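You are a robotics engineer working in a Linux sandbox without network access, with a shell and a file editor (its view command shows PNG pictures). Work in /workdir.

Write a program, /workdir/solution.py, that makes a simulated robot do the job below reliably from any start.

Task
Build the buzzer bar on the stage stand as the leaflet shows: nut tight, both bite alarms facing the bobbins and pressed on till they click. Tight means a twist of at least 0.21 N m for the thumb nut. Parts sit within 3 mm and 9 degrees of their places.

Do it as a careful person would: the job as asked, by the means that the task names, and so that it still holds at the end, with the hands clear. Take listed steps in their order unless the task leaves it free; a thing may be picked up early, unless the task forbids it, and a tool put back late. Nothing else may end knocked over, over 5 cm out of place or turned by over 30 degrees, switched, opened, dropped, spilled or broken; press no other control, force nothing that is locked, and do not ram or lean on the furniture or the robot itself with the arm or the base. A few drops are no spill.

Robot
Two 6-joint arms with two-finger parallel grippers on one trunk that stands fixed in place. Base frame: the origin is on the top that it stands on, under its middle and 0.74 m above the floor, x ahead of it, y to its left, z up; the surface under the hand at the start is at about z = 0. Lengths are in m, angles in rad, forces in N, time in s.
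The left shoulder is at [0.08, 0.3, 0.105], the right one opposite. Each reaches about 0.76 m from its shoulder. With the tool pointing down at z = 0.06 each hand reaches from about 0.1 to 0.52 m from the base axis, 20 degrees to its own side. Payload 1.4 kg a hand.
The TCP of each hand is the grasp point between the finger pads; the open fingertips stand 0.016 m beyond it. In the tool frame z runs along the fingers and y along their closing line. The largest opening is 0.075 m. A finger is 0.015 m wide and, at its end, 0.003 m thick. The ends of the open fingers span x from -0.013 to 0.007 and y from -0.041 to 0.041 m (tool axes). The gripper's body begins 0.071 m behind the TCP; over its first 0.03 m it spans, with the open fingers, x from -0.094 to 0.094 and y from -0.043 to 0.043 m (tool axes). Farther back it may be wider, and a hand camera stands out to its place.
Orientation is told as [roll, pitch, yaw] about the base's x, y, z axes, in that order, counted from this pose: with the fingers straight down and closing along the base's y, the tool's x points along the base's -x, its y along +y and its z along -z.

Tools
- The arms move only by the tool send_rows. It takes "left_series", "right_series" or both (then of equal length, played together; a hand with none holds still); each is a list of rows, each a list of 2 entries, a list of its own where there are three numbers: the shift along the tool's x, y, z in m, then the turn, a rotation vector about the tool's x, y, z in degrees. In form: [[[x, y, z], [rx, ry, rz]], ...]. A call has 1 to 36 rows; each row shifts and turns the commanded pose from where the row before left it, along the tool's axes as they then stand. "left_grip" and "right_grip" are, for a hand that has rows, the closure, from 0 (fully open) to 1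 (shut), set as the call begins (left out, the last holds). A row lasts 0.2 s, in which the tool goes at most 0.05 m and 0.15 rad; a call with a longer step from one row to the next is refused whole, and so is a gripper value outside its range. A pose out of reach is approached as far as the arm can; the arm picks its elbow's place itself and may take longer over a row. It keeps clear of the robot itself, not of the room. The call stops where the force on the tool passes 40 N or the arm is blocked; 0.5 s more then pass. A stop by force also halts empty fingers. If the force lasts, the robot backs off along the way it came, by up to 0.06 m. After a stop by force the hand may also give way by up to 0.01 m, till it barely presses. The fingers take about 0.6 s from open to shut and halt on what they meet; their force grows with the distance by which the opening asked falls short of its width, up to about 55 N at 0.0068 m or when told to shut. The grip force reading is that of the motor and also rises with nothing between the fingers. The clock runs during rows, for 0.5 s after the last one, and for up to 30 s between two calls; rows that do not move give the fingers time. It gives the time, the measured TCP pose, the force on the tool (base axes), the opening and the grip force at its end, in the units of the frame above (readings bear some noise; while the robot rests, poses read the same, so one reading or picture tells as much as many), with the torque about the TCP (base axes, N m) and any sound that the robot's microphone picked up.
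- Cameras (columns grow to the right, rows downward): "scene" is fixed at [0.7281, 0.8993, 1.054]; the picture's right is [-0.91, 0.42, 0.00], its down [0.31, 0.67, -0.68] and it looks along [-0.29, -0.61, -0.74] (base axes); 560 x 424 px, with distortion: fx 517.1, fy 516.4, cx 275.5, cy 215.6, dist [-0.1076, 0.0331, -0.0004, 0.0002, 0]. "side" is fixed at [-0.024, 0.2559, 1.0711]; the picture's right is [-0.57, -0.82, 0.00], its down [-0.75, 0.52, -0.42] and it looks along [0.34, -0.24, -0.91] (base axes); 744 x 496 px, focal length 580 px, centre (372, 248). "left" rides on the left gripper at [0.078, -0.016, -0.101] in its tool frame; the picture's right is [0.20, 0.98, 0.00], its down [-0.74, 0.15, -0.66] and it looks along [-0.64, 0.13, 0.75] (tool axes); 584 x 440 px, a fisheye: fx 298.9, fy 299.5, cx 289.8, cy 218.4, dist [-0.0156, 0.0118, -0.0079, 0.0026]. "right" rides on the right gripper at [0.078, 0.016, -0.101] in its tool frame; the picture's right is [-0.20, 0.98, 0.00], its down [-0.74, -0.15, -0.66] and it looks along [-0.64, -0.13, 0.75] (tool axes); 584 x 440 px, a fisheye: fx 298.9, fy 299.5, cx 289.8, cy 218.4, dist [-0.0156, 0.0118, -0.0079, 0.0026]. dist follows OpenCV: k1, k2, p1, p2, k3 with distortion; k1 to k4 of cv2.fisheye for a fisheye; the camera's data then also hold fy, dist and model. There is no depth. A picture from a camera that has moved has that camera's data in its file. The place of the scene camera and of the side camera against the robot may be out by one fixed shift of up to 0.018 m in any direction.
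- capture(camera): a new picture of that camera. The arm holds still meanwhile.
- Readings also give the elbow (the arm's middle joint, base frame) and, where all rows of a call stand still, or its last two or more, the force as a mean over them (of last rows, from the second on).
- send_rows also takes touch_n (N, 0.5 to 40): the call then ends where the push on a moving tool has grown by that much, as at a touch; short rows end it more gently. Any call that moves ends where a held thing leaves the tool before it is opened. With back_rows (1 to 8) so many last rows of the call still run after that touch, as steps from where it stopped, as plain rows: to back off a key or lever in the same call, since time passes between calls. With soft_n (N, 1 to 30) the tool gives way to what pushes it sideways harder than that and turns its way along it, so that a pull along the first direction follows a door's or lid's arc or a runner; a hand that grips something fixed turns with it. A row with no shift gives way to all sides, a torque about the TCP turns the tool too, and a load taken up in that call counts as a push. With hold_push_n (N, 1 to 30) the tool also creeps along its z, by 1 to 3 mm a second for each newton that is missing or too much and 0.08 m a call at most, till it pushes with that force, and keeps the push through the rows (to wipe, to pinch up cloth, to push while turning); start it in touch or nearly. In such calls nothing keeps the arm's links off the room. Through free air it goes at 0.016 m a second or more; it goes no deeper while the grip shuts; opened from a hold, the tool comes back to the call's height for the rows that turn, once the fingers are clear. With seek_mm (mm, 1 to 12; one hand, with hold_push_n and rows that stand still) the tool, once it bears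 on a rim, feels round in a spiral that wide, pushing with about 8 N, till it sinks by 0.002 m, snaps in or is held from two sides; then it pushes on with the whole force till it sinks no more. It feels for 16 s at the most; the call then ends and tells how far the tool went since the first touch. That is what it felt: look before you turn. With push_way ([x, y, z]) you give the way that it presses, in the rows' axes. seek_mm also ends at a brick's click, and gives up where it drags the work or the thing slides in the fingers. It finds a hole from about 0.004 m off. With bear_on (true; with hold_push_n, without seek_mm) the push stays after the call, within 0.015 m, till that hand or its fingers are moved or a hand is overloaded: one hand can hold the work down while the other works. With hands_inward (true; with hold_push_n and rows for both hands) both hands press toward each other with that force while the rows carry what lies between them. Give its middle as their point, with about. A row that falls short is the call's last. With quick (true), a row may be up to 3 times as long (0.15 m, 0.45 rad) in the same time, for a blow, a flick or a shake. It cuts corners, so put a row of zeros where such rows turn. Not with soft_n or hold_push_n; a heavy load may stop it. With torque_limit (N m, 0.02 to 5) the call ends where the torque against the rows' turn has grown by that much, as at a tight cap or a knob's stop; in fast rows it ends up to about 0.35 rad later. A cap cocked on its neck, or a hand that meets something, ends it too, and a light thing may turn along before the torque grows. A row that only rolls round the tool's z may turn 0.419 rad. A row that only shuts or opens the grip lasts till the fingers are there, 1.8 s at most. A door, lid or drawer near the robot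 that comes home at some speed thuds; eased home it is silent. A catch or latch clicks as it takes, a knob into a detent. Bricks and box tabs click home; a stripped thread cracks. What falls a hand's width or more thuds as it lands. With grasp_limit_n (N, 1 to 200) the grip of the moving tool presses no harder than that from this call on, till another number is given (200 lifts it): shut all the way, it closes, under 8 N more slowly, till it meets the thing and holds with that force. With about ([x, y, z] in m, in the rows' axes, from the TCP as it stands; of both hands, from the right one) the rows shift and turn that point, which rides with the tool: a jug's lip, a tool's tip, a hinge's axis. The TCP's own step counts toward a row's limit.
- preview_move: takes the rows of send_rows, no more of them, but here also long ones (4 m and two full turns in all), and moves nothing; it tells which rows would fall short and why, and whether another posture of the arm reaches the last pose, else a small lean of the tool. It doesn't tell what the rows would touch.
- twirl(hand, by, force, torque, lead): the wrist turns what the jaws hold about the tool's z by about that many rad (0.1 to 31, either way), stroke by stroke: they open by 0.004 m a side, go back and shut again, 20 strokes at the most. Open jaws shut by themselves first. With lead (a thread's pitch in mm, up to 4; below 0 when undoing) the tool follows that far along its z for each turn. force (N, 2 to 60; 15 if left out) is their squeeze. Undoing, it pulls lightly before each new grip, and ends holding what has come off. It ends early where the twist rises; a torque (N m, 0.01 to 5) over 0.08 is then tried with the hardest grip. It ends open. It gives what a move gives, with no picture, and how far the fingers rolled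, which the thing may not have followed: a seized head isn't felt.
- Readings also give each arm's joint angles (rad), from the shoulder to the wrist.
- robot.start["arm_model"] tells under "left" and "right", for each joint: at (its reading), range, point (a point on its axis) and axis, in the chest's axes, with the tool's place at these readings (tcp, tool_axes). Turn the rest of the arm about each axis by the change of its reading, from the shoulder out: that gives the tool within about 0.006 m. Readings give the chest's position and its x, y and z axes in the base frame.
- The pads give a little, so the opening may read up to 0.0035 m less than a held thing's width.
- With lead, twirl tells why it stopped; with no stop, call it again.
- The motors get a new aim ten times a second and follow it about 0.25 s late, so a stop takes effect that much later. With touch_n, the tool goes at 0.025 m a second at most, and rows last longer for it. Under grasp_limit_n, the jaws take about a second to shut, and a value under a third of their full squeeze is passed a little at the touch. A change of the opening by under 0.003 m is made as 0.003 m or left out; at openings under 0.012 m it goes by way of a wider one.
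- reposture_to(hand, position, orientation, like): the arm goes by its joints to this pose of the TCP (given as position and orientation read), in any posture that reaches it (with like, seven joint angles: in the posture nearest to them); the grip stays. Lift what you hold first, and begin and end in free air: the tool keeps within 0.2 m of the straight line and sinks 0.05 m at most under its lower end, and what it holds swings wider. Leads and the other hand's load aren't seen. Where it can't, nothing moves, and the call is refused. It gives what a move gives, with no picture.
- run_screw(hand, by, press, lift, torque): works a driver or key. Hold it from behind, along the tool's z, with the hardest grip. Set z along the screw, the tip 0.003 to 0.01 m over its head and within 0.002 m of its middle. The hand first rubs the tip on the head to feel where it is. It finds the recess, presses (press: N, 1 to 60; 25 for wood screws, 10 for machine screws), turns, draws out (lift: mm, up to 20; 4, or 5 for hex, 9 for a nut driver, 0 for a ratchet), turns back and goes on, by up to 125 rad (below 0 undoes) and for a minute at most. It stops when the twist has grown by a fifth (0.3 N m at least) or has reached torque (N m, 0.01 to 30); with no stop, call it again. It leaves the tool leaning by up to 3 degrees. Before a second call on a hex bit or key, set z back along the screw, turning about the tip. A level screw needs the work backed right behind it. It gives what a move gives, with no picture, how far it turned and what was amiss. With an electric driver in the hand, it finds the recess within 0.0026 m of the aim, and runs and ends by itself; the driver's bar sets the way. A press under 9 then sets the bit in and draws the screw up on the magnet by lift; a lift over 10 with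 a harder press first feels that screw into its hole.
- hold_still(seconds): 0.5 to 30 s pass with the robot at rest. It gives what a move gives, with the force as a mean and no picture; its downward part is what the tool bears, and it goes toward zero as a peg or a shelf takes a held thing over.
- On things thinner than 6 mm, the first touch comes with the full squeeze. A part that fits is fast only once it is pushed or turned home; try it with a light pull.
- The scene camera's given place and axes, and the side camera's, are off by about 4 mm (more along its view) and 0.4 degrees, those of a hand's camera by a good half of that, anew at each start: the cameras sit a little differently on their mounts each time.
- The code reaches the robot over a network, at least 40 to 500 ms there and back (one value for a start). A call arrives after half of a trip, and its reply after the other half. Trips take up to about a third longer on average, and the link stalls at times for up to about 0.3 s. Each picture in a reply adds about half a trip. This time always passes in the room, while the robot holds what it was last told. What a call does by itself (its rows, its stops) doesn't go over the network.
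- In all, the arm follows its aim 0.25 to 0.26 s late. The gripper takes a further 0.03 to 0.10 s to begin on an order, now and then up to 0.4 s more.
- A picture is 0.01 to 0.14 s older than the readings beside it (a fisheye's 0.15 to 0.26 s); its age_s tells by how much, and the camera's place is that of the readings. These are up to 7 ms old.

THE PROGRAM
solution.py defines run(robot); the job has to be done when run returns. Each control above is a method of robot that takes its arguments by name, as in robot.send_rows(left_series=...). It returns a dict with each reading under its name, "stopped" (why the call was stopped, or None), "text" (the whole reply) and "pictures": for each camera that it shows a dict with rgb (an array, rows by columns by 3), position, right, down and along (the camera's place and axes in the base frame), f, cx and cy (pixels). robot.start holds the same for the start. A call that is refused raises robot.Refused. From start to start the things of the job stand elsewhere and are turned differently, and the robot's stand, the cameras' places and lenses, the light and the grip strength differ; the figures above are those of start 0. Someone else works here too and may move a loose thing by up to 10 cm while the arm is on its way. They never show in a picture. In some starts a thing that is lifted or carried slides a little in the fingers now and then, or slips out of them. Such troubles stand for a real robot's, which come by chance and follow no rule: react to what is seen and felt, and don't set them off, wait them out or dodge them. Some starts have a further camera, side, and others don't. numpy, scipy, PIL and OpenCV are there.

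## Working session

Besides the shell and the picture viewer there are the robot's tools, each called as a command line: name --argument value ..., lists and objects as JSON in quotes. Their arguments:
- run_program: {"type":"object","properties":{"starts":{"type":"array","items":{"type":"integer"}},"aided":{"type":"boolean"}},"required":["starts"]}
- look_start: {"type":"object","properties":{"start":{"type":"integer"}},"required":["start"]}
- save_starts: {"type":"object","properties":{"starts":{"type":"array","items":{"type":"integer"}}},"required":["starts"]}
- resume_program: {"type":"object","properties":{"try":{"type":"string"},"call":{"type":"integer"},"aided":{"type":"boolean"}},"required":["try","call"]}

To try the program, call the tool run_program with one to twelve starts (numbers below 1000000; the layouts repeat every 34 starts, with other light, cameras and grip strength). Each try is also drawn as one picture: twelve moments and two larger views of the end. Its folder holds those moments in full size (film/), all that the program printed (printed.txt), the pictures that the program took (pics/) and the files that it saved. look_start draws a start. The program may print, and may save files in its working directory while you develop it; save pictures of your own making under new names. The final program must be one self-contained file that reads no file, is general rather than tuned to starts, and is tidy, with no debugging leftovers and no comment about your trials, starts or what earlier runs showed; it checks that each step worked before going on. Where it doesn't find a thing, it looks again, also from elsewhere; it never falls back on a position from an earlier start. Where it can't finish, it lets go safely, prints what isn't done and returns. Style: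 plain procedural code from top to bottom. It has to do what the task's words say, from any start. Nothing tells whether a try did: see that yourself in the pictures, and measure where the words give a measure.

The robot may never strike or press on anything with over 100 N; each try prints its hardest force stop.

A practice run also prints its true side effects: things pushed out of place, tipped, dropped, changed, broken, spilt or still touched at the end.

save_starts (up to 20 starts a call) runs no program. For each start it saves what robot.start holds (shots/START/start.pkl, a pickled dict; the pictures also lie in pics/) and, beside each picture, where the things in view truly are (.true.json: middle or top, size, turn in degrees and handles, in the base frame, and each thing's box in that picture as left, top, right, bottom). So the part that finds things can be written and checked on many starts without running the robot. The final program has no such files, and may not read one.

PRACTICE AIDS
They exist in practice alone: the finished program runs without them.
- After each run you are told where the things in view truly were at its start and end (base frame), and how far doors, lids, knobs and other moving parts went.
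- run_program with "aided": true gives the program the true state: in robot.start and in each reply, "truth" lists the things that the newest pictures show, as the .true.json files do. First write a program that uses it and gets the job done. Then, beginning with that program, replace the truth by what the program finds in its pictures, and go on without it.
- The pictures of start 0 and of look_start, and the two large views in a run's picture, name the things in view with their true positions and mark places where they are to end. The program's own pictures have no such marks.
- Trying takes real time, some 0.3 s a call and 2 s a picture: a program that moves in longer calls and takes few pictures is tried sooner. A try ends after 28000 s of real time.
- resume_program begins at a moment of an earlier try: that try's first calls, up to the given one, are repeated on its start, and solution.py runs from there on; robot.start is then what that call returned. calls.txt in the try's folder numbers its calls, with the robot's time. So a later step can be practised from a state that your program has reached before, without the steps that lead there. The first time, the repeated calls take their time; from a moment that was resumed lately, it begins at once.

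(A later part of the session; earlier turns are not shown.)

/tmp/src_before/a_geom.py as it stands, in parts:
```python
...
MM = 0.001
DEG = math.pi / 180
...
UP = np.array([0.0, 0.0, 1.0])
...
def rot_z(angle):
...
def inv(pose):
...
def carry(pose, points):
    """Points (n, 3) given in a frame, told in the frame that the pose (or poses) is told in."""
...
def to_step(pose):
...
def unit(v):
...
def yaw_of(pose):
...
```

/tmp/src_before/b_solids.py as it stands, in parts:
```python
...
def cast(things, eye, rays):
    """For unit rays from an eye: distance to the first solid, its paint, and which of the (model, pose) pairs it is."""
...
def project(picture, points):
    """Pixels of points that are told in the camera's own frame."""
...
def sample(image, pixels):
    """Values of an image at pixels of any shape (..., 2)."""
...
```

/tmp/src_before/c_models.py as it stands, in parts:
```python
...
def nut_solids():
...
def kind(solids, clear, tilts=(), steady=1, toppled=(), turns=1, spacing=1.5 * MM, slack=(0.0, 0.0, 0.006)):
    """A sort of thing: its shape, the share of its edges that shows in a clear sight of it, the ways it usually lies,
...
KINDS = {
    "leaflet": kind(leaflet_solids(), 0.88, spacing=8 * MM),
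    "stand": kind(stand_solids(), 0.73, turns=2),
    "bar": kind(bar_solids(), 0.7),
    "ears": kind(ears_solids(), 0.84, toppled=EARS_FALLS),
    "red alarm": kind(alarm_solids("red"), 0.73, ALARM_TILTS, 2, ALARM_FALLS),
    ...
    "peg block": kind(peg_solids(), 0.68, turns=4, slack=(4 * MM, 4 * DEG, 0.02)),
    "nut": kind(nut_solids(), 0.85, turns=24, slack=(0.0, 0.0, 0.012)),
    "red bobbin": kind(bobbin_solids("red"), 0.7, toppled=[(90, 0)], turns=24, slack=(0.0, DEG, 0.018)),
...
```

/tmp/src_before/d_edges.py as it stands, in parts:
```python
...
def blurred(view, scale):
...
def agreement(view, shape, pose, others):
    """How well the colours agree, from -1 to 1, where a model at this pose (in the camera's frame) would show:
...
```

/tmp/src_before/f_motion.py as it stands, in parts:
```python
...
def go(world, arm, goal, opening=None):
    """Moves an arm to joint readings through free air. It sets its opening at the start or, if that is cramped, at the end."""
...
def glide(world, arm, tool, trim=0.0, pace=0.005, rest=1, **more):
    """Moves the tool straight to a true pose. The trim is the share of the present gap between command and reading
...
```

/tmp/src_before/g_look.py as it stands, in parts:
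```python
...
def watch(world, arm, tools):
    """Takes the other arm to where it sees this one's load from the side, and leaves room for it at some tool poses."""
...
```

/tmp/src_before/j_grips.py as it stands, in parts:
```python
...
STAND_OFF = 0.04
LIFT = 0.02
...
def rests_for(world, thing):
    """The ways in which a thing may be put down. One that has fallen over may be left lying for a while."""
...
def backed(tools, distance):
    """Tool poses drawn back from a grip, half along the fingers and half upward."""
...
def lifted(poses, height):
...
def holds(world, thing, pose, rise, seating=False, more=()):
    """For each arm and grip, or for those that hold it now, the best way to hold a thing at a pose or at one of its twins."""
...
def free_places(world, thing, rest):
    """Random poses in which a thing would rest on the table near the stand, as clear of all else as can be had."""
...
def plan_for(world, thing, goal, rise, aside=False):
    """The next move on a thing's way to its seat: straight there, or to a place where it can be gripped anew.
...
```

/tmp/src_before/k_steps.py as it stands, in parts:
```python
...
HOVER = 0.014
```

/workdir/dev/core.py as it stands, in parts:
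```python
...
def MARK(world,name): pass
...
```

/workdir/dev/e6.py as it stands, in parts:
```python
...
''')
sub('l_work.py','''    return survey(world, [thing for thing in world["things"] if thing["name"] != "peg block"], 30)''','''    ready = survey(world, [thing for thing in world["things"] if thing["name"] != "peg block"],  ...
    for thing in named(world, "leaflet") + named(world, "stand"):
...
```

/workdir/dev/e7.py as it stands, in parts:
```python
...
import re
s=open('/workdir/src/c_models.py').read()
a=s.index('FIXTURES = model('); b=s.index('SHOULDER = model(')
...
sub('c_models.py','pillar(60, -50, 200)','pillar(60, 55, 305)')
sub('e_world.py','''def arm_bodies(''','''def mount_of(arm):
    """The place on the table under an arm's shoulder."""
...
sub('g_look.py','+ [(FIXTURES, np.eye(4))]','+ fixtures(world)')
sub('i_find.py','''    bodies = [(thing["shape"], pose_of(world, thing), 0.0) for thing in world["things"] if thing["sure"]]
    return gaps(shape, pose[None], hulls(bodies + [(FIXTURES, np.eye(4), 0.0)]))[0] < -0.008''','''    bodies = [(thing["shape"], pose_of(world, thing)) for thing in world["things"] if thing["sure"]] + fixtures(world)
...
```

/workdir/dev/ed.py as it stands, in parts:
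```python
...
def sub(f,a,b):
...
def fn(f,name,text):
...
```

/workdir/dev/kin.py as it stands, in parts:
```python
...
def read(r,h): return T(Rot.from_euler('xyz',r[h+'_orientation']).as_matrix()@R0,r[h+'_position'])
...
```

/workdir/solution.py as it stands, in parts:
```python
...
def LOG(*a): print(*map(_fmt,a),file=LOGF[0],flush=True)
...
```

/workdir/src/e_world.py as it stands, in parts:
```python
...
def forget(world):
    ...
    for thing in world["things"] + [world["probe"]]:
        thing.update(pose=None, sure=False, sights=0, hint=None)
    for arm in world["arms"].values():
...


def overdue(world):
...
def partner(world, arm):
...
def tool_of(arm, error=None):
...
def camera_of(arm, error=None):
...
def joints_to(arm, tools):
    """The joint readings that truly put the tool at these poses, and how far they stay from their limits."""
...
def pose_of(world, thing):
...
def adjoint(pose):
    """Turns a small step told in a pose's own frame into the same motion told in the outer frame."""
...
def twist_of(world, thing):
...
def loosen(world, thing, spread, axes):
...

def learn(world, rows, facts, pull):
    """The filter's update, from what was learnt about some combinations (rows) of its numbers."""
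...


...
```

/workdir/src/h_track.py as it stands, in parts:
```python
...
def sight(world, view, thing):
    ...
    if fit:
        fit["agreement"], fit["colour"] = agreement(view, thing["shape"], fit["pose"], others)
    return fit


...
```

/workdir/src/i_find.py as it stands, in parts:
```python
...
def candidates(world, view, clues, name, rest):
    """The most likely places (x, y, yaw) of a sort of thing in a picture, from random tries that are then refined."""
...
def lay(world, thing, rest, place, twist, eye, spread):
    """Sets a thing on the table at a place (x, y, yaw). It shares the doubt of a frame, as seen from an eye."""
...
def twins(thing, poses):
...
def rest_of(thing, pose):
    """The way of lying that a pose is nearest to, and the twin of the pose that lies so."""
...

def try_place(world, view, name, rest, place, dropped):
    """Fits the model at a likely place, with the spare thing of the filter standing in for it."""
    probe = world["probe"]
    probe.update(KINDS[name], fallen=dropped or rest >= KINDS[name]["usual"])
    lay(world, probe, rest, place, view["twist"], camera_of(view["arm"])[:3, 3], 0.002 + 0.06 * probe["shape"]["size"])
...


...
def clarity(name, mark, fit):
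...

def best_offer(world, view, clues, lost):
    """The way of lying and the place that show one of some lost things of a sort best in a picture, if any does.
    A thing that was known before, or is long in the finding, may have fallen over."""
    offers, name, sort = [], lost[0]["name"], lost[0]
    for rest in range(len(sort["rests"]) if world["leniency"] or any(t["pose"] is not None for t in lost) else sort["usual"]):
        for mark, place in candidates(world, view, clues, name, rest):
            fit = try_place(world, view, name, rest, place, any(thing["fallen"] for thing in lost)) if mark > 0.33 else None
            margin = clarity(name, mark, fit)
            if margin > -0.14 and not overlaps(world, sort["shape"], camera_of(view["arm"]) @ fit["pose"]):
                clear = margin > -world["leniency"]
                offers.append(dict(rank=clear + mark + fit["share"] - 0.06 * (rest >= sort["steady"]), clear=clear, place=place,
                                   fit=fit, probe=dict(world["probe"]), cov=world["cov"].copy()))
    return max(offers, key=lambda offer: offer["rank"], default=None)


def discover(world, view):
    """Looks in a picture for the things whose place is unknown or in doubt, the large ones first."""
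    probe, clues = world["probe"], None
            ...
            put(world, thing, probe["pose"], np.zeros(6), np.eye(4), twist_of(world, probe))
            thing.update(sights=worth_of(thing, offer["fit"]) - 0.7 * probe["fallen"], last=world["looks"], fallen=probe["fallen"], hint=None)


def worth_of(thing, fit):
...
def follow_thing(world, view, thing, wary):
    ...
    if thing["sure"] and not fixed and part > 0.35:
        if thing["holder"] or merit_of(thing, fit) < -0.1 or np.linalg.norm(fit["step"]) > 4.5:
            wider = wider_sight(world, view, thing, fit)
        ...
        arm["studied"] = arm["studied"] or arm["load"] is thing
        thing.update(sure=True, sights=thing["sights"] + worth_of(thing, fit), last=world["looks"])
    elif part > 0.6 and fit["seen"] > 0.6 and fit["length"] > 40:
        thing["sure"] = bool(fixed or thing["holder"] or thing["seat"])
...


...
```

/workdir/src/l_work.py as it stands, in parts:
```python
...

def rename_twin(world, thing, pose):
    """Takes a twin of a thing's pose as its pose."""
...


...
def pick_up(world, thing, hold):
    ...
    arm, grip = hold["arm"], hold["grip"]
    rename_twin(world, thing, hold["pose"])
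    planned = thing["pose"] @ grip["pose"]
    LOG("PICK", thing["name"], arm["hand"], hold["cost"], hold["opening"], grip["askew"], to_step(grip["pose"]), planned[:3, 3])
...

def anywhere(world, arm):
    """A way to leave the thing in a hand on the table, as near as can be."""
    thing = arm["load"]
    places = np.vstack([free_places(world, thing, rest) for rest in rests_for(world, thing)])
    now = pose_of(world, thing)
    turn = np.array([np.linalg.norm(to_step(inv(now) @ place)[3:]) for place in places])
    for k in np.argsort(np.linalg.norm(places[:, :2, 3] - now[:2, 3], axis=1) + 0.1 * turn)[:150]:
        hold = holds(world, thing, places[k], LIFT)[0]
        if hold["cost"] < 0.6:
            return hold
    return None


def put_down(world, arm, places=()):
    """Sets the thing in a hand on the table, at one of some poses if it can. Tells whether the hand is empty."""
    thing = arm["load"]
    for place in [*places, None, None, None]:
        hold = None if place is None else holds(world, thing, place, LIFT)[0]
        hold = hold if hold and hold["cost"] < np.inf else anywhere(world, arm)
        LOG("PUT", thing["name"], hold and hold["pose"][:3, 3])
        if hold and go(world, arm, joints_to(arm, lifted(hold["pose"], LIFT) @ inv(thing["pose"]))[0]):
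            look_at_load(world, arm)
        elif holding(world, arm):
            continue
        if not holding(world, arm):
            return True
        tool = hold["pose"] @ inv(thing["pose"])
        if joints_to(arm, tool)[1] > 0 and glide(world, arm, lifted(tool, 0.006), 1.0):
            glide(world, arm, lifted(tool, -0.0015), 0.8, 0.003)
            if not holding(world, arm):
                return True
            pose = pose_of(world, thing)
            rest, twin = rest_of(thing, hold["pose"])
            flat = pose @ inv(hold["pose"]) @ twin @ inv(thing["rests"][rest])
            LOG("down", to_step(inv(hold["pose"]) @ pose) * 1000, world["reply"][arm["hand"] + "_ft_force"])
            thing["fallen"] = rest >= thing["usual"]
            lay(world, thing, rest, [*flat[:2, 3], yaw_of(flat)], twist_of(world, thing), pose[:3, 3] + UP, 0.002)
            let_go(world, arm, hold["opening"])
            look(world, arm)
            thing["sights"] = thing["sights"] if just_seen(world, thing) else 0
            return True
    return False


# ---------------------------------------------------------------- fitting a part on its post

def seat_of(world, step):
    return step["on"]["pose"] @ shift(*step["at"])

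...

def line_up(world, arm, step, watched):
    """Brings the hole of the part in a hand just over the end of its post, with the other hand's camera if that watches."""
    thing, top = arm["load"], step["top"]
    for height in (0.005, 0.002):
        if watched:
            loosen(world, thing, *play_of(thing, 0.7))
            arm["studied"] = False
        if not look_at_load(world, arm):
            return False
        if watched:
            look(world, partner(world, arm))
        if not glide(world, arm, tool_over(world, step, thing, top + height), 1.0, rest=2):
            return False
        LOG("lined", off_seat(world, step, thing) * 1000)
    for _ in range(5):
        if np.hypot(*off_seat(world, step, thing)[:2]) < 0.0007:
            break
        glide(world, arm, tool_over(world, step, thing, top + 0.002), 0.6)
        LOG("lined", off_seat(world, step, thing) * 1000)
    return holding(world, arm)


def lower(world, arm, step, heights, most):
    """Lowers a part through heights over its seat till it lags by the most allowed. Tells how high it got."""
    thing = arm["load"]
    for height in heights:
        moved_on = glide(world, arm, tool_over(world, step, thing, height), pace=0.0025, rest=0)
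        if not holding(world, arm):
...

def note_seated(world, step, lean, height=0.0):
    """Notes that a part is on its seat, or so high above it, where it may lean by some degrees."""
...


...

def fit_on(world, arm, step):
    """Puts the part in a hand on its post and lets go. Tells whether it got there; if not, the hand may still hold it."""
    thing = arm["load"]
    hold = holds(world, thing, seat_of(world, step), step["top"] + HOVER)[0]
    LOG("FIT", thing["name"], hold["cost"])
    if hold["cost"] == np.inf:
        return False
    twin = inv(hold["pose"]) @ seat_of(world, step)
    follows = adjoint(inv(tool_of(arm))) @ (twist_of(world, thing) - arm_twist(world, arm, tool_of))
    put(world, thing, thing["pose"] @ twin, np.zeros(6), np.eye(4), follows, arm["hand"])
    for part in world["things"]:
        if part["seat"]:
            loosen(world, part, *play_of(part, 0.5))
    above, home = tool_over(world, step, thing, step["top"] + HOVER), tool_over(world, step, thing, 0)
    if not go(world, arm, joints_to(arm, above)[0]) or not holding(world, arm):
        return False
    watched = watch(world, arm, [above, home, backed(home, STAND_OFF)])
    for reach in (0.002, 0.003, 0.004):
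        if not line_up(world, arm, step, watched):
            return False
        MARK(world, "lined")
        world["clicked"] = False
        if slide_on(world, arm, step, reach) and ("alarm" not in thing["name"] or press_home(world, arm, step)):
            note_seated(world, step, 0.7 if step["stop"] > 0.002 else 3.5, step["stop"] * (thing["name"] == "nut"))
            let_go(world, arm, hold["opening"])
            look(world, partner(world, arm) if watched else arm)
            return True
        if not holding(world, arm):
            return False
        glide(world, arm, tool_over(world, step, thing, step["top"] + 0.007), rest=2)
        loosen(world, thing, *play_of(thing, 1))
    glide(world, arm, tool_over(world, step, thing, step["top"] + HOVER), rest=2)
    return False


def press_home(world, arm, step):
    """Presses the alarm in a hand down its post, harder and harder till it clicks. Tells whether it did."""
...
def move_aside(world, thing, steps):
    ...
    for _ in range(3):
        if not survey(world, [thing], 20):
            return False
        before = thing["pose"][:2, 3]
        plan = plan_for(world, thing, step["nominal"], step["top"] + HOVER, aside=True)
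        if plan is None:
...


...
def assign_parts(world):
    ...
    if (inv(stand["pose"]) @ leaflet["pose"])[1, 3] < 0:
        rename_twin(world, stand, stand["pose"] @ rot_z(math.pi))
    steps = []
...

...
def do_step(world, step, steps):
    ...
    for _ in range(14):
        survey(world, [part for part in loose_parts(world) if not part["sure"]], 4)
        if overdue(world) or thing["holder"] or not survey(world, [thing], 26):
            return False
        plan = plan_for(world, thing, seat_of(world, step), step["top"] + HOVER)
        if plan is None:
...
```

View /workdir/pics/a.png

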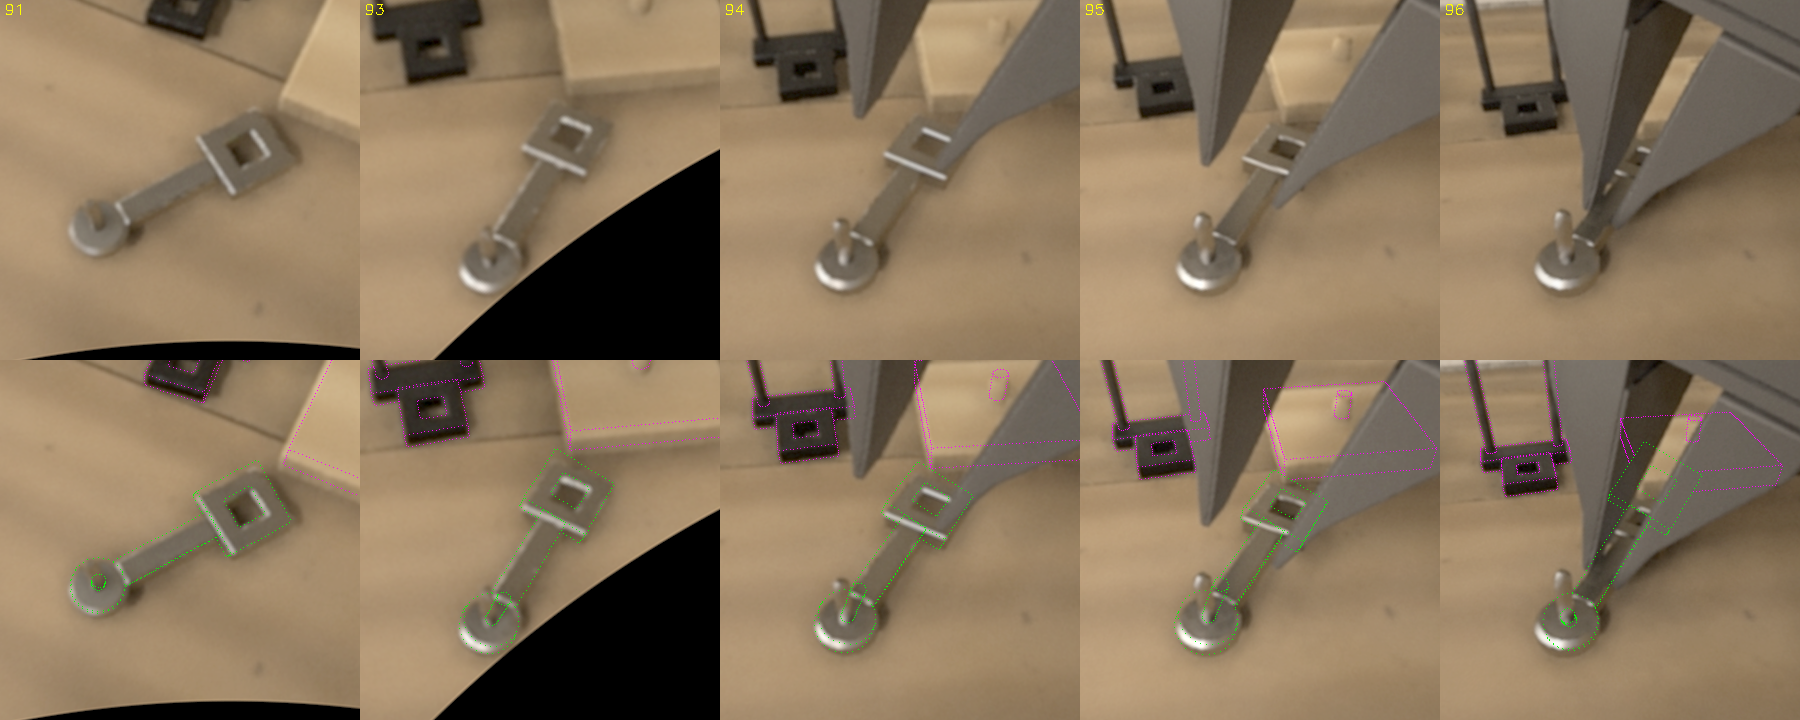

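```bash
cd /workdir; python3 - <<'EOF'
import sys; sys.path.insert(0,'dev')
from ed import *
# --- front and back of the alarms
s=open('src/d_edges.py').read()
s+='''

def facing(view, pose, others):
    """How strongly the bright knobs and letters bear out (up to 1) or deny (down to -1) that an alarm at this pose
    (in the camera's frame) is the right way round."""
    toward = unit(carry(pose, [[0, 0, 0.04]])[0]) @ pose[:3, 1]
    at = carry(pose, np.stack(np.meshgrid(np.arange(-16, 17), -13.7 * np.sign(toward), np.arange(22, 57)), -1)[0] * MM)
    pixels, distance = project(view["picture"], at), np.linalg.norm(at, axis=-1)
    free = np.minimum(sample(view["free"], pixels), cast(others, np.zeros(3), unit(at).reshape(-1, 3))[0].reshape(distance.shape))
    if abs(toward) < 0.3 or distance.mean() > 0.4 or (free > distance)[3:-3, 4:-4].mean() < 0.9:
        return 0.0
    face = np.log(sample(blurred(view, 0.7), pixels)[..., 0] + 0.08)
    bright = cv2.morphologyEx(face, cv2.MORPH_TOPHAT, np.ones((13, 13)))[4:-4, 5:-5]
    return toward * np.clip((min(np.percentile(half, 90) for half in np.split(bright, [12])) - 0.25) / 0.2, -1, 1)
'''
open('src/d_edges.py','w').write(s)
sub('h_track.py','''        fit["agreement"], fit["colour"] = agreement(view, thing["shape"], fit["pose"], others)
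''','''        fit["agreement"], fit["colour"] = agreement(view, thing["shape"], fit["pose"], others)
        fit["facing"] = facing(view, fit["pose"], others) if "alarm" in thing["name"] else 0.0
''')
sub('e_world.py','thing.update(pose=None, sure=False, sights=0, hint=None)','thing.update(pose=None, sure=False, sights=0, hint=None, facing=0.0)')
sub('e_world.py','''def learn(world, rows, facts, pull):''','''def reframe(world, thing, change):
    """Tells a thing's pose by another frame on it, as where it is taken for one of its twins."""
    cov, at, rows = world["cov"], thing["at"], adjoint(inv(change))
    cov[at] = rows @ cov[at]
    cov[:, at] = cov[:, at] @ rows.T
    thing["pose"] = thing["pose"] @ change


def learn(world, rows, facts, pull):''')
sub('i_find.py','''    probe.update(KINDS[name], fallen=dropped or rest >= KINDS[name]["usual"])''','''    probe.update(KINDS[name], name=name, fallen=propped or rest >= KINDS[name]["usual"])''')
sub('i_find.py','def try_place(world, view, name, rest, place, dropped):','def try_place(world, view, name, rest, place, propped):')
fn('i_find.py','best_offer','''
def best_offer(world, view, clues, lost):
    """The way of lying and the place that show one of some lost things of a sort best in a picture, if any does.
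    A thing that was known before, or is long in the finding, may have fallen over or be propped on another."""
    offers, name, sort = [], lost[0]["name"], lost[0]
    upset = world["leniency"] > 0 or any(thing["pose"] is not None for thing in lost)
    for rest in range(len(sort["rests"]) if upset else sort["usual"]):
        leanings = (False, True) if upset and rest < sort["usual"] else (False,)
        for (mark, place), propped in itertools.product(candidates(world, view, clues, name, rest), leanings):
            fit = try_place(world, view, name, rest, place, propped) if mark > 0.33 else None
            margin = clarity(name, mark, fit) - 0.06 * propped
            if margin > -0.14 and not overlaps(world, sort["shape"], camera_of(view["arm"]) @ fit["pose"]):
                clear = margin > -world["leniency"]
                rank = clear + mark + fit["share"] + 0.2 * fit["facing"] - 0.06 * (rest >= sort["steady"]) - 0.1 * propped
                offers.append(dict(rank=rank, clear=clear, place=place, fit=fit, probe=dict(world["probe"]), cov=world["cov"].copy()))
    return max(offers, key=lambda offer: offer["rank"], default=None)
''')
sub('i_find.py','''            thing.update(sights=worth_of(thing, offer["fit"]) - 0.7 * probe["fallen"], last=world["looks"], fallen=probe["fallen"], hint=None)
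''','''            thing.update(sights=worth_of(thing, offer["fit"]) - 0.7 * probe["fallen"], last=world["looks"],
                         fallen=probe["fallen"], hint=None, facing=offer["fit"]["facing"])
''')
sub('i_find.py','''        if thing["holder"] or merit_of(thing, fit) < -0.1''','''        if arm["load"] is thing or merit_of(thing, fit) < -0.1''')
sub('i_find.py','''        thing.update(sure=True, sights=thing["sights"] + worth_of(thing, fit), last=world["looks"])
''','''        thing.update(sure=True, sights=thing["sights"] + worth_of(thing, fit), last=world["looks"],
                     facing=min(thing["facing"] + fit["facing"], 2.0))
''')
sub('c_models.py','kind(nut_solids(), 0.85, turns=24,','kind(nut_solids(), 0.85, toppled=[(90, 0)], turns=24,')
# --- work
fn('l_work.py','rename_twin','''
def face_right(world, thing):
    """Takes an alarm as turned about, if that is what its front has shown."""
    if thing["facing"] < -0.3:
        LOG("FLIP", thing["name"], thing["facing"])
        reframe(world, thing, rot_z(math.pi))
        thing["facing"] *= -1
''')
sub('l_work.py','''    rename_twin(world, thing, hold["pose"])
''','''    reframe(world, thing, inv(thing["pose"]) @ hold["pose"])
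''')
sub('l_work.py','''        rename_twin(world, stand, stand["pose"] @ rot_z(math.pi))''','''        reframe(world, stand, rot_z(math.pi))''')
fn('l_work.py','anywhere','''
def anywhere(world, arm):
    """A way to leave the thing in a hand on the table, as near as can be; if the fingers are in the way, from just above it."""
    thing = arm["load"]
    places = np.vstack([free_places(world, thing, rest) for rest in rests_for(world, thing)])
    now = pose_of(world, thing)
    turn = np.array([np.linalg.norm(to_step(inv(now) @ place)[3:]) for place in places])
    for height, most in ((0.0, 0.6), (0.003, 1.0), (0.008, 2.0), (0.02, np.inf)):
        for k in np.argsort(np.linalg.norm(places[:, :2, 3] - now[:2, 3], axis=1) + 0.1 * turn)[:150]:
            hold = holds(world, thing, lifted(places[k], height), LIFT)[0]
            if hold["cost"] < most:
                return hold
    return None
''')
fn('l_work.py','put_down','''
def put_down(world, arm, places=()):
    """Sets the thing in a hand on the table, at one of some poses if it can. Tells whether the hand is empty."""
    thing = arm["load"]
    for attempt, place in enumerate([*places, None, None, None, None]):
        hold = None if place is None else holds(world, thing, place, LIFT)[0]
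        hold = hold if hold and hold["cost"] < np.inf else anywhere(world, arm)
        LOG("PUT", thing["name"], hold and hold["pose"][:3, 3])
        arrived = hold is not None and go(world, arm, joints_to(arm, lifted(hold["pose"], LIFT) @ inv(thing["pose"]))[0])
        if not (look_at_load(world, arm) if attempt < 3 else holding(world, arm)):
            return True
        tool = hold["pose"] @ inv(thing["pose"]) if arrived else None
        if arrived and aim_error(arm, lifted(tool, LIFT)) < 0.025 and glide(world, arm, lifted(tool, 0.006), 1.0):
            glide(world, arm, lifted(tool, -0.0015), 0.8, 0.003)
            if holding(world, arm):
                leave(world, arm, hold)
            return True
        if not holding(world, arm):
            return True
    return False


def leave(world, arm, hold):
    """Lets go of a thing that is on the table, and looks how it has come to rest."""
    thing = arm["load"]
    pose = pose_of(world, thing)
    rest, twin = rest_of(thing, hold["pose"])
    flat = pose @ inv(hold["pose"]) @ twin @ inv(thing["rests"][rest])
    LOG("down", to_step(inv(hold["pose"]) @ pose) * 1000, world["reply"][arm["hand"] + "_ft_force"])
    thing["fallen"] = rest >= thing["usual"]
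    lay(world, thing, rest, [*flat[:2, 3], yaw_of(flat)], twist_of(world, thing), pose[:3, 3] + UP, 0.002)
    let_go(world, arm, hold["opening"])
    look(world, arm)
    thing["sights"] = thing["sights"] if just_seen(world, thing) else 0
''')
fn('l_work.py','line_up','''
def line_up(world, arm, step, watched):
    """Brings the hole of the part in a hand just over the end of its post, with the other hand's camera if that watches.
    Gives up if the part is not seen to sit in the fingers about as thought."""
    thing, top, since = arm["load"], step["top"], world["looks"]
    for height in (0.005, 0.002):
        if watched:
            loosen(world, thing, *play_of(thing, 0.7))
            arm["studied"] = False
        if not look_at_load(world, arm):
            return False
        if watched:
            look(world, partner(world, arm))
        tool = tool_over(world, step, thing, top + height)
        if thing["last"] <= since or thing["facing"] < -0.3 or aim_error(arm, tool) > 0.03:
            LOG("ASKEW", thing["last"] > since, thing["facing"], aim_error(arm, tool))
            return False
        if not glide(world, arm, tool, 1.0, rest=2):
            return False
        LOG("lined", off_seat(world, step, thing) * 1000)
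    for _ in range(5):
        if np.hypot(*off_seat(world, step, thing)[:2]) < 0.0007:
            break
        glide(world, arm, tool_over(world, step, thing, top + 0.002), 0.6)
        LOG("lined", off_seat(world, step, thing) * 1000)
    return holding(world, arm)
''')
sub('l_work.py','''def note_seated(world, step''','''def sits(world, arm, step, watched):
    """Looks whether the part in a hand has gone down its post, and has not just tipped or slid in the fingers."""
    thing = arm["load"]
    loosen(world, thing, *play_of(thing, 0.7))
    arm["studied"] = False
    for onlooker in [arm, partner(world, arm)][:1 + watched]:
        look(world, onlooker)
        off = off_seat(world, step, thing)
        LOG("SITS", thing["name"], just_seen(world, thing), off[:3] * 1000, off[3:] / DEG)
        if just_seen(world, thing) and np.hypot(*off[:2]) < 0.003 and off[2] < step["stop"] + 0.004 and np.hypot(*off[3:5]) < 0.2:
            return True
    return False


def note_seated(world, step''')
fn('l_work.py','fit_on','''
def fit_on(world, arm, step):
    """Puts the part in a hand on its post and lets go. Tells whether it got there; if not, the hand may still hold it."""
    thing = arm["load"]
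    for reach in (0.002, 0.003, 0.004):
        face_right(world, thing)
        hold = holds(world, thing, seat_of(world, step), step["top"] + HOVER)[0]
        LOG("FIT", thing["name"], hold["cost"])
        if hold["cost"] == np.inf:
            return False
        reframe(world, thing, inv(hold["pose"]) @ seat_of(world, step))
        for part in world["things"]:
            if part["seat"]:
                loosen(world, part, *play_of(part, 0.5))
        above, home = tool_over(world, step, thing, step["top"] + HOVER), tool_over(world, step, thing, 0)
        if not go(world, arm, joints_to(arm, above)[0]) or not holding(world, arm):
            return False
        watched = watch(world, arm, [above, home, backed(home, STAND_OFF)])
        if line_up(world, arm, step, watched):
            MARK(world, "lined")
            above, world["clicked"] = lifted(tool_of(arm), HOVER), False
            down = slide_on(world, arm, step, reach) and (world["clicked"] or sits(world, arm, step, watched))
            if down and ("alarm" not in thing["name"] or press_home(world, arm, step)):
                note_seated(world, step, 0.7 if step["stop"] > 0.002 else 3.5, step["stop"] * (thing["name"] == "nut"))
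                let_go(world, arm, hold["opening"])
                look(world, partner(world, arm) if watched else arm)
                return True
        if holding(world, arm):
            glide(world, arm, above, rest=2)
        if not holding(world, arm):
            return False
        loosen(world, thing, *play_of(thing, 1))
        arm["studied"] = False
        look(world, arm)
    return False
''')
sub('l_work.py','''        survey(world, [part for part in loose_parts(world) if not part["sure"]], 4)
        if overdue(world) or thing["holder"] or not survey(world, [thing], 26):
            return False
''','''        if not all([put_down(world, arm) for arm in world["arms"].values() if holding(world, arm)]):
            return False
        survey(world, [part for part in loose_parts(world) if not part["sure"]], 4)
        if overdue(world) or not survey(world, [thing], 26):
            return False
        face_right(world, thing)
''')
sub('l_work.py','''        before = thing["pose"][:2, 3]
        plan = plan_for(world, thing, step["nominal"]''','''        face_right(world, thing)
        plan = plan_for(world, thing, step["nominal"]''')
sub('l_work.py','''        if not survey(world, [thing], 20):
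            return False''','''        if thing["holder"] or not survey(world, [thing], 20):
            return False''')
EOF
grep -n 'leave' src/*.py | head -20; python3 dev/build.py log
```

```text
src/b_solids.py:110:            enter, leave = np.where(slope < 0, reach, 0).max(1), np.where(slope >= 0, reach, np.inf).min(1)
src/b_solids.py:111:            hit = (enter > 0) & (enter < leave) & (enter < depth[some])
src/c_models.py:125:    leave it the same, and by what shift, turn and share of its distance a fit of it may be out."""
src/g_look.py:112:    """Parks the other arm where it leaves room for this one at some tool poses."""
src/g_look.py:123:    """Takes the other arm to where it sees this one's load from the side, and leaves room for it at some tool poses."""
src/j_grips.py:85:    """The room round a hand that takes or leaves a thing at a pose, and the opening that leaves the most.
src/j_grips.py:151:    Gives how to take it, how to leave it, and whether that is at the seat."""
src/j_grips.py:152:    takes, leaves = holds(world, thing, thing["pose"], LIFT), holds(world, thing, goal, rise, True)
src/j_grips.py:153:    before, after = costs_of(takes), costs_of(leaves)
src/j_grips.py:158:    best = (takes[k], leaves[k], True) if bound < np.inf else None
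src/l_work.py:99:    """A way to leave the thing in a hand on the table, as near as can be; if the fingers are in the way, from just above it."""
src/l_work.py:126:                leave(world, arm, hold)
src/l_work.py:133:def leave(world, arm, hold):
src/l_work.py:390:    take, leave, seating = plan
src/l_work.py:391:    arm, tools = take["arm"], [hold["pose"] @ hold["grip"]["pose"] for hold in (take, leave)]
src/l_work.py:400:        put_down(world, arm, [leave["pose"]] * (not seating) + [take["pose"]] * bool(stuck))
2380 lines; unused: [] twice: set() longest 143
```

```bash
cd /workdir; sed -i 's/^def leave(world, arm, hold):/def release(world, arm, hold):/; s/^                leave(world, arm, hold)/                release(world, arm, hold)/' src/l_work.py; sed -i 's/for half in np.split(bright, \[12\])) - 0.25) \/ 0.2/for half in np.split(bright, [12])) - 0.3) \/ 0.2/' src/d_edges.py; grep -n 'np.split(bright' src/d_edges.py; cat dev/dry.py; cat dev/sv.py
```

```text
267:    return toward * np.clip((min(np.percentile(half, 90) for half in np.split(bright, [12])) - 0.3) / 0.2, -1, 1)
# offline smoke test of the motion logic with the kinematic robot and a true world
from plan1 import *
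import core
def nolook(world,arm):
    world['looks']+=1
    for t in world['things']:
        if t['sure']: t['last']=world['looks']; t['sights']=5
core.look=nolook
class F2(Fake):
    def send_rows(s,**k):
        r=super().send_rows(**k)
        for h in HANDS:
            r[h+'_ft_torque']=np.array([0,0,0.6]); r[h+'_finger_force']=0
            if s.open[h]<0.001: r[h+'_grip_width']=s.width
        r['heard']='snap'
        if 'torque_limit' in k: r['stopped']='torque'
        return r
pk=core.pick_up
def pick(world,thing,hold):
    world['robot'].width=hold['grip']['width']; return pk(world,thing,hold)
core.pick_up=pick
tg=core.tighten
def tight(world,step):
    world['robot'].width=0.03; tg(world,step); step['part']['pose']=seat_of(world,step); return True
core.tighten=tight
def dump(world,tag,more=None): pickle.dump((dict(world,robot=None,things=[{k:v for k,v in t.items() if not isinstance(k,tuple)} for t in world['things']]) if 0 else world,more),open(f'/tmp/{tag}{world["n"]}.pkl','wb'))
rt=core.route
def rt2(world,arm,goal,scene,opening):
    r=rt(world,arm,goal,scene,opening)
    if r is None:
        world.setdefault('stuck',[]).append(0); len(world['stuck'])==1 and dump(world,'route',(arm['hand'],goal,opening))
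        LOG('noroute',arm['q'],goal,room(arm,np.array([arm['q'],goal]),scene,opening,load_of(arm)),partner(world,arm)['q'])
    return r
core.route=rt2
def dry(s):
    world=true_world(s)
    if not world: return f'{s} no pegs'
    if any(not t['sure'] for t in world['things']): 
        for t in world['things']:
            if not t['sure']: t['skip']=True
    world['robot']=F2(s); world['n']=s; t0=time.time(); LOGF[0]=open(f'/tmp/dry{s}.txt','w')
    for t in world['things']: t['sights']=5
    for arm in world['arms'].values(): rise(world,arm)
    steps=assign_parts(world); clear_site(world,steps); bad=[]
    for k,st in enumerate(steps):
        if st['part'].get('skip'): st['part'].update(sure=True); note_seated(world,st,0.1); continue
        if not do_step(world,st,steps): bad.append(k); dump(world,'fail',(steps,k)); break
    L=open(f'/tmp/dry{s}.txt').read(); W=[float(l.split()[1]) for l in L.split('\n') if l.startswith('watch')]
    return f"{s} {time.time()-t0:.0f}s rows {world['robot'].rows} picks {L.count('PICK')} noroute {L.count('t None')} noplan {L.count('no plan')} failed {bad} watch {np.round(W,2)}"
if __name__=='__main__':
    from multiprocessing import Pool
    for r in Pool(int(__import__("os").environ.get("NP",2))).imap(dry,map(int,sys.argv[1:])): print(r,flush=True)
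# what each run's own log says, in a line
import sys,glob,re
for f in sorted(sum((glob.glob(f'/workdir/runs/{r}*/log.txt') for r in sys.argv[1:]),[])):
    L=open(f).read(); c=L.count
    print(f.split('/')[3],'picks',c('\nPICK'),'puts',c('\nPUT'),'fits',c('\nFIT'),'lined',c('MARK lined'),'notthere',c('not there'),'lost',re.findall('LOST (.*)',L),'noplan',c('no plan'),'noroute',c('t None\n'),'halts',[h[:40] for h in re.findall(r'HALT (?:stopped in row \d+ \(\w+ hand\): )?(.*)',L) if 'torque' not in h and 'held thing' not in h],'wiggles',c('wiggle'),'looks',c('\nlook'),'ready',re.findall(r'MARK step bar \d+ (\S+)',L),'twist',max(map(float,re.findall(r'wring \S+ \S+ (\S+)',L)),default=0),'snaps',c('snap'))
```

```bash
cd /workdir && ls && wc -l src/* && python3 dev/build.py log && python3 -m py_compile solution.py && wc -l solution.py
```

```text
dev
pics
runs
shots
solution.py
src
start0
      6 src/0_head.txt
      0 src/__pycache__
    146 src/a_geom.py
    162 src/b_solids.py
    148 src/c_models.py
    267 src/d_edges.py
    187 src/e_world.py
    208 src/f_motion.py
    143 src/g_look.py
     56 src/h_track.py
    350 src/i_find.py
    176 src/j_grips.py
     19 src/k_steps.py
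    506 src/l_work.py
     39 src/m_run.py
   2413 totalwc: src/__pycache__: Is a directory
```

```bash
cd /workdir && cat src/0_head.txt src/k_steps.py
```

```text
"""Builds the buzzer bar on the stage stand: bar, thumb nut, bobbin arms, snag ears, bite alarms, bobbins.

The hand cameras find the things by fitting solid models to the edges in their pictures. One Kalman filter learns
from these fits both where the things are and how far the arms' readings are out. Each part is picked up, set down
and gripped anew where it has to be, lined up over its post while the other hand watches, slid on and checked.
"""


# ---------------------------------------------------------------- the leaflet's steps
# Each: the part, the step whose part bears it, its place on that part, how far above that the post ends,
# and how far above it the part stops till it is turned or pressed home (mm).

STEPS = [
    ("bar", None, (0, 0, 62), 29, 0),
    ("nut", None, (0, 0, 76), 15, 8),
    ("arm", 0, (-85, -30, 14), 30, 0),
    ("arm", 0, (85, -30, 14), 30, 0),
    ("ears", 0, (-85, -30, 22.3), 21.7, 1),
    ("ears", 0, (85, -30, 22.3), 21.7, 1),
    ("red alarm", 0, (-85, -30, 30.4), 13.6, 3),
    ("blue alarm", 0, (85, -30, 30.4), 13.6, 3),
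    ("red bobbin", 2, (0, -58, 8), 20, 0),
    ("blue bobbin", 3, (0, -58, 8), 20, 0),
]
HOVER = 0.014
```

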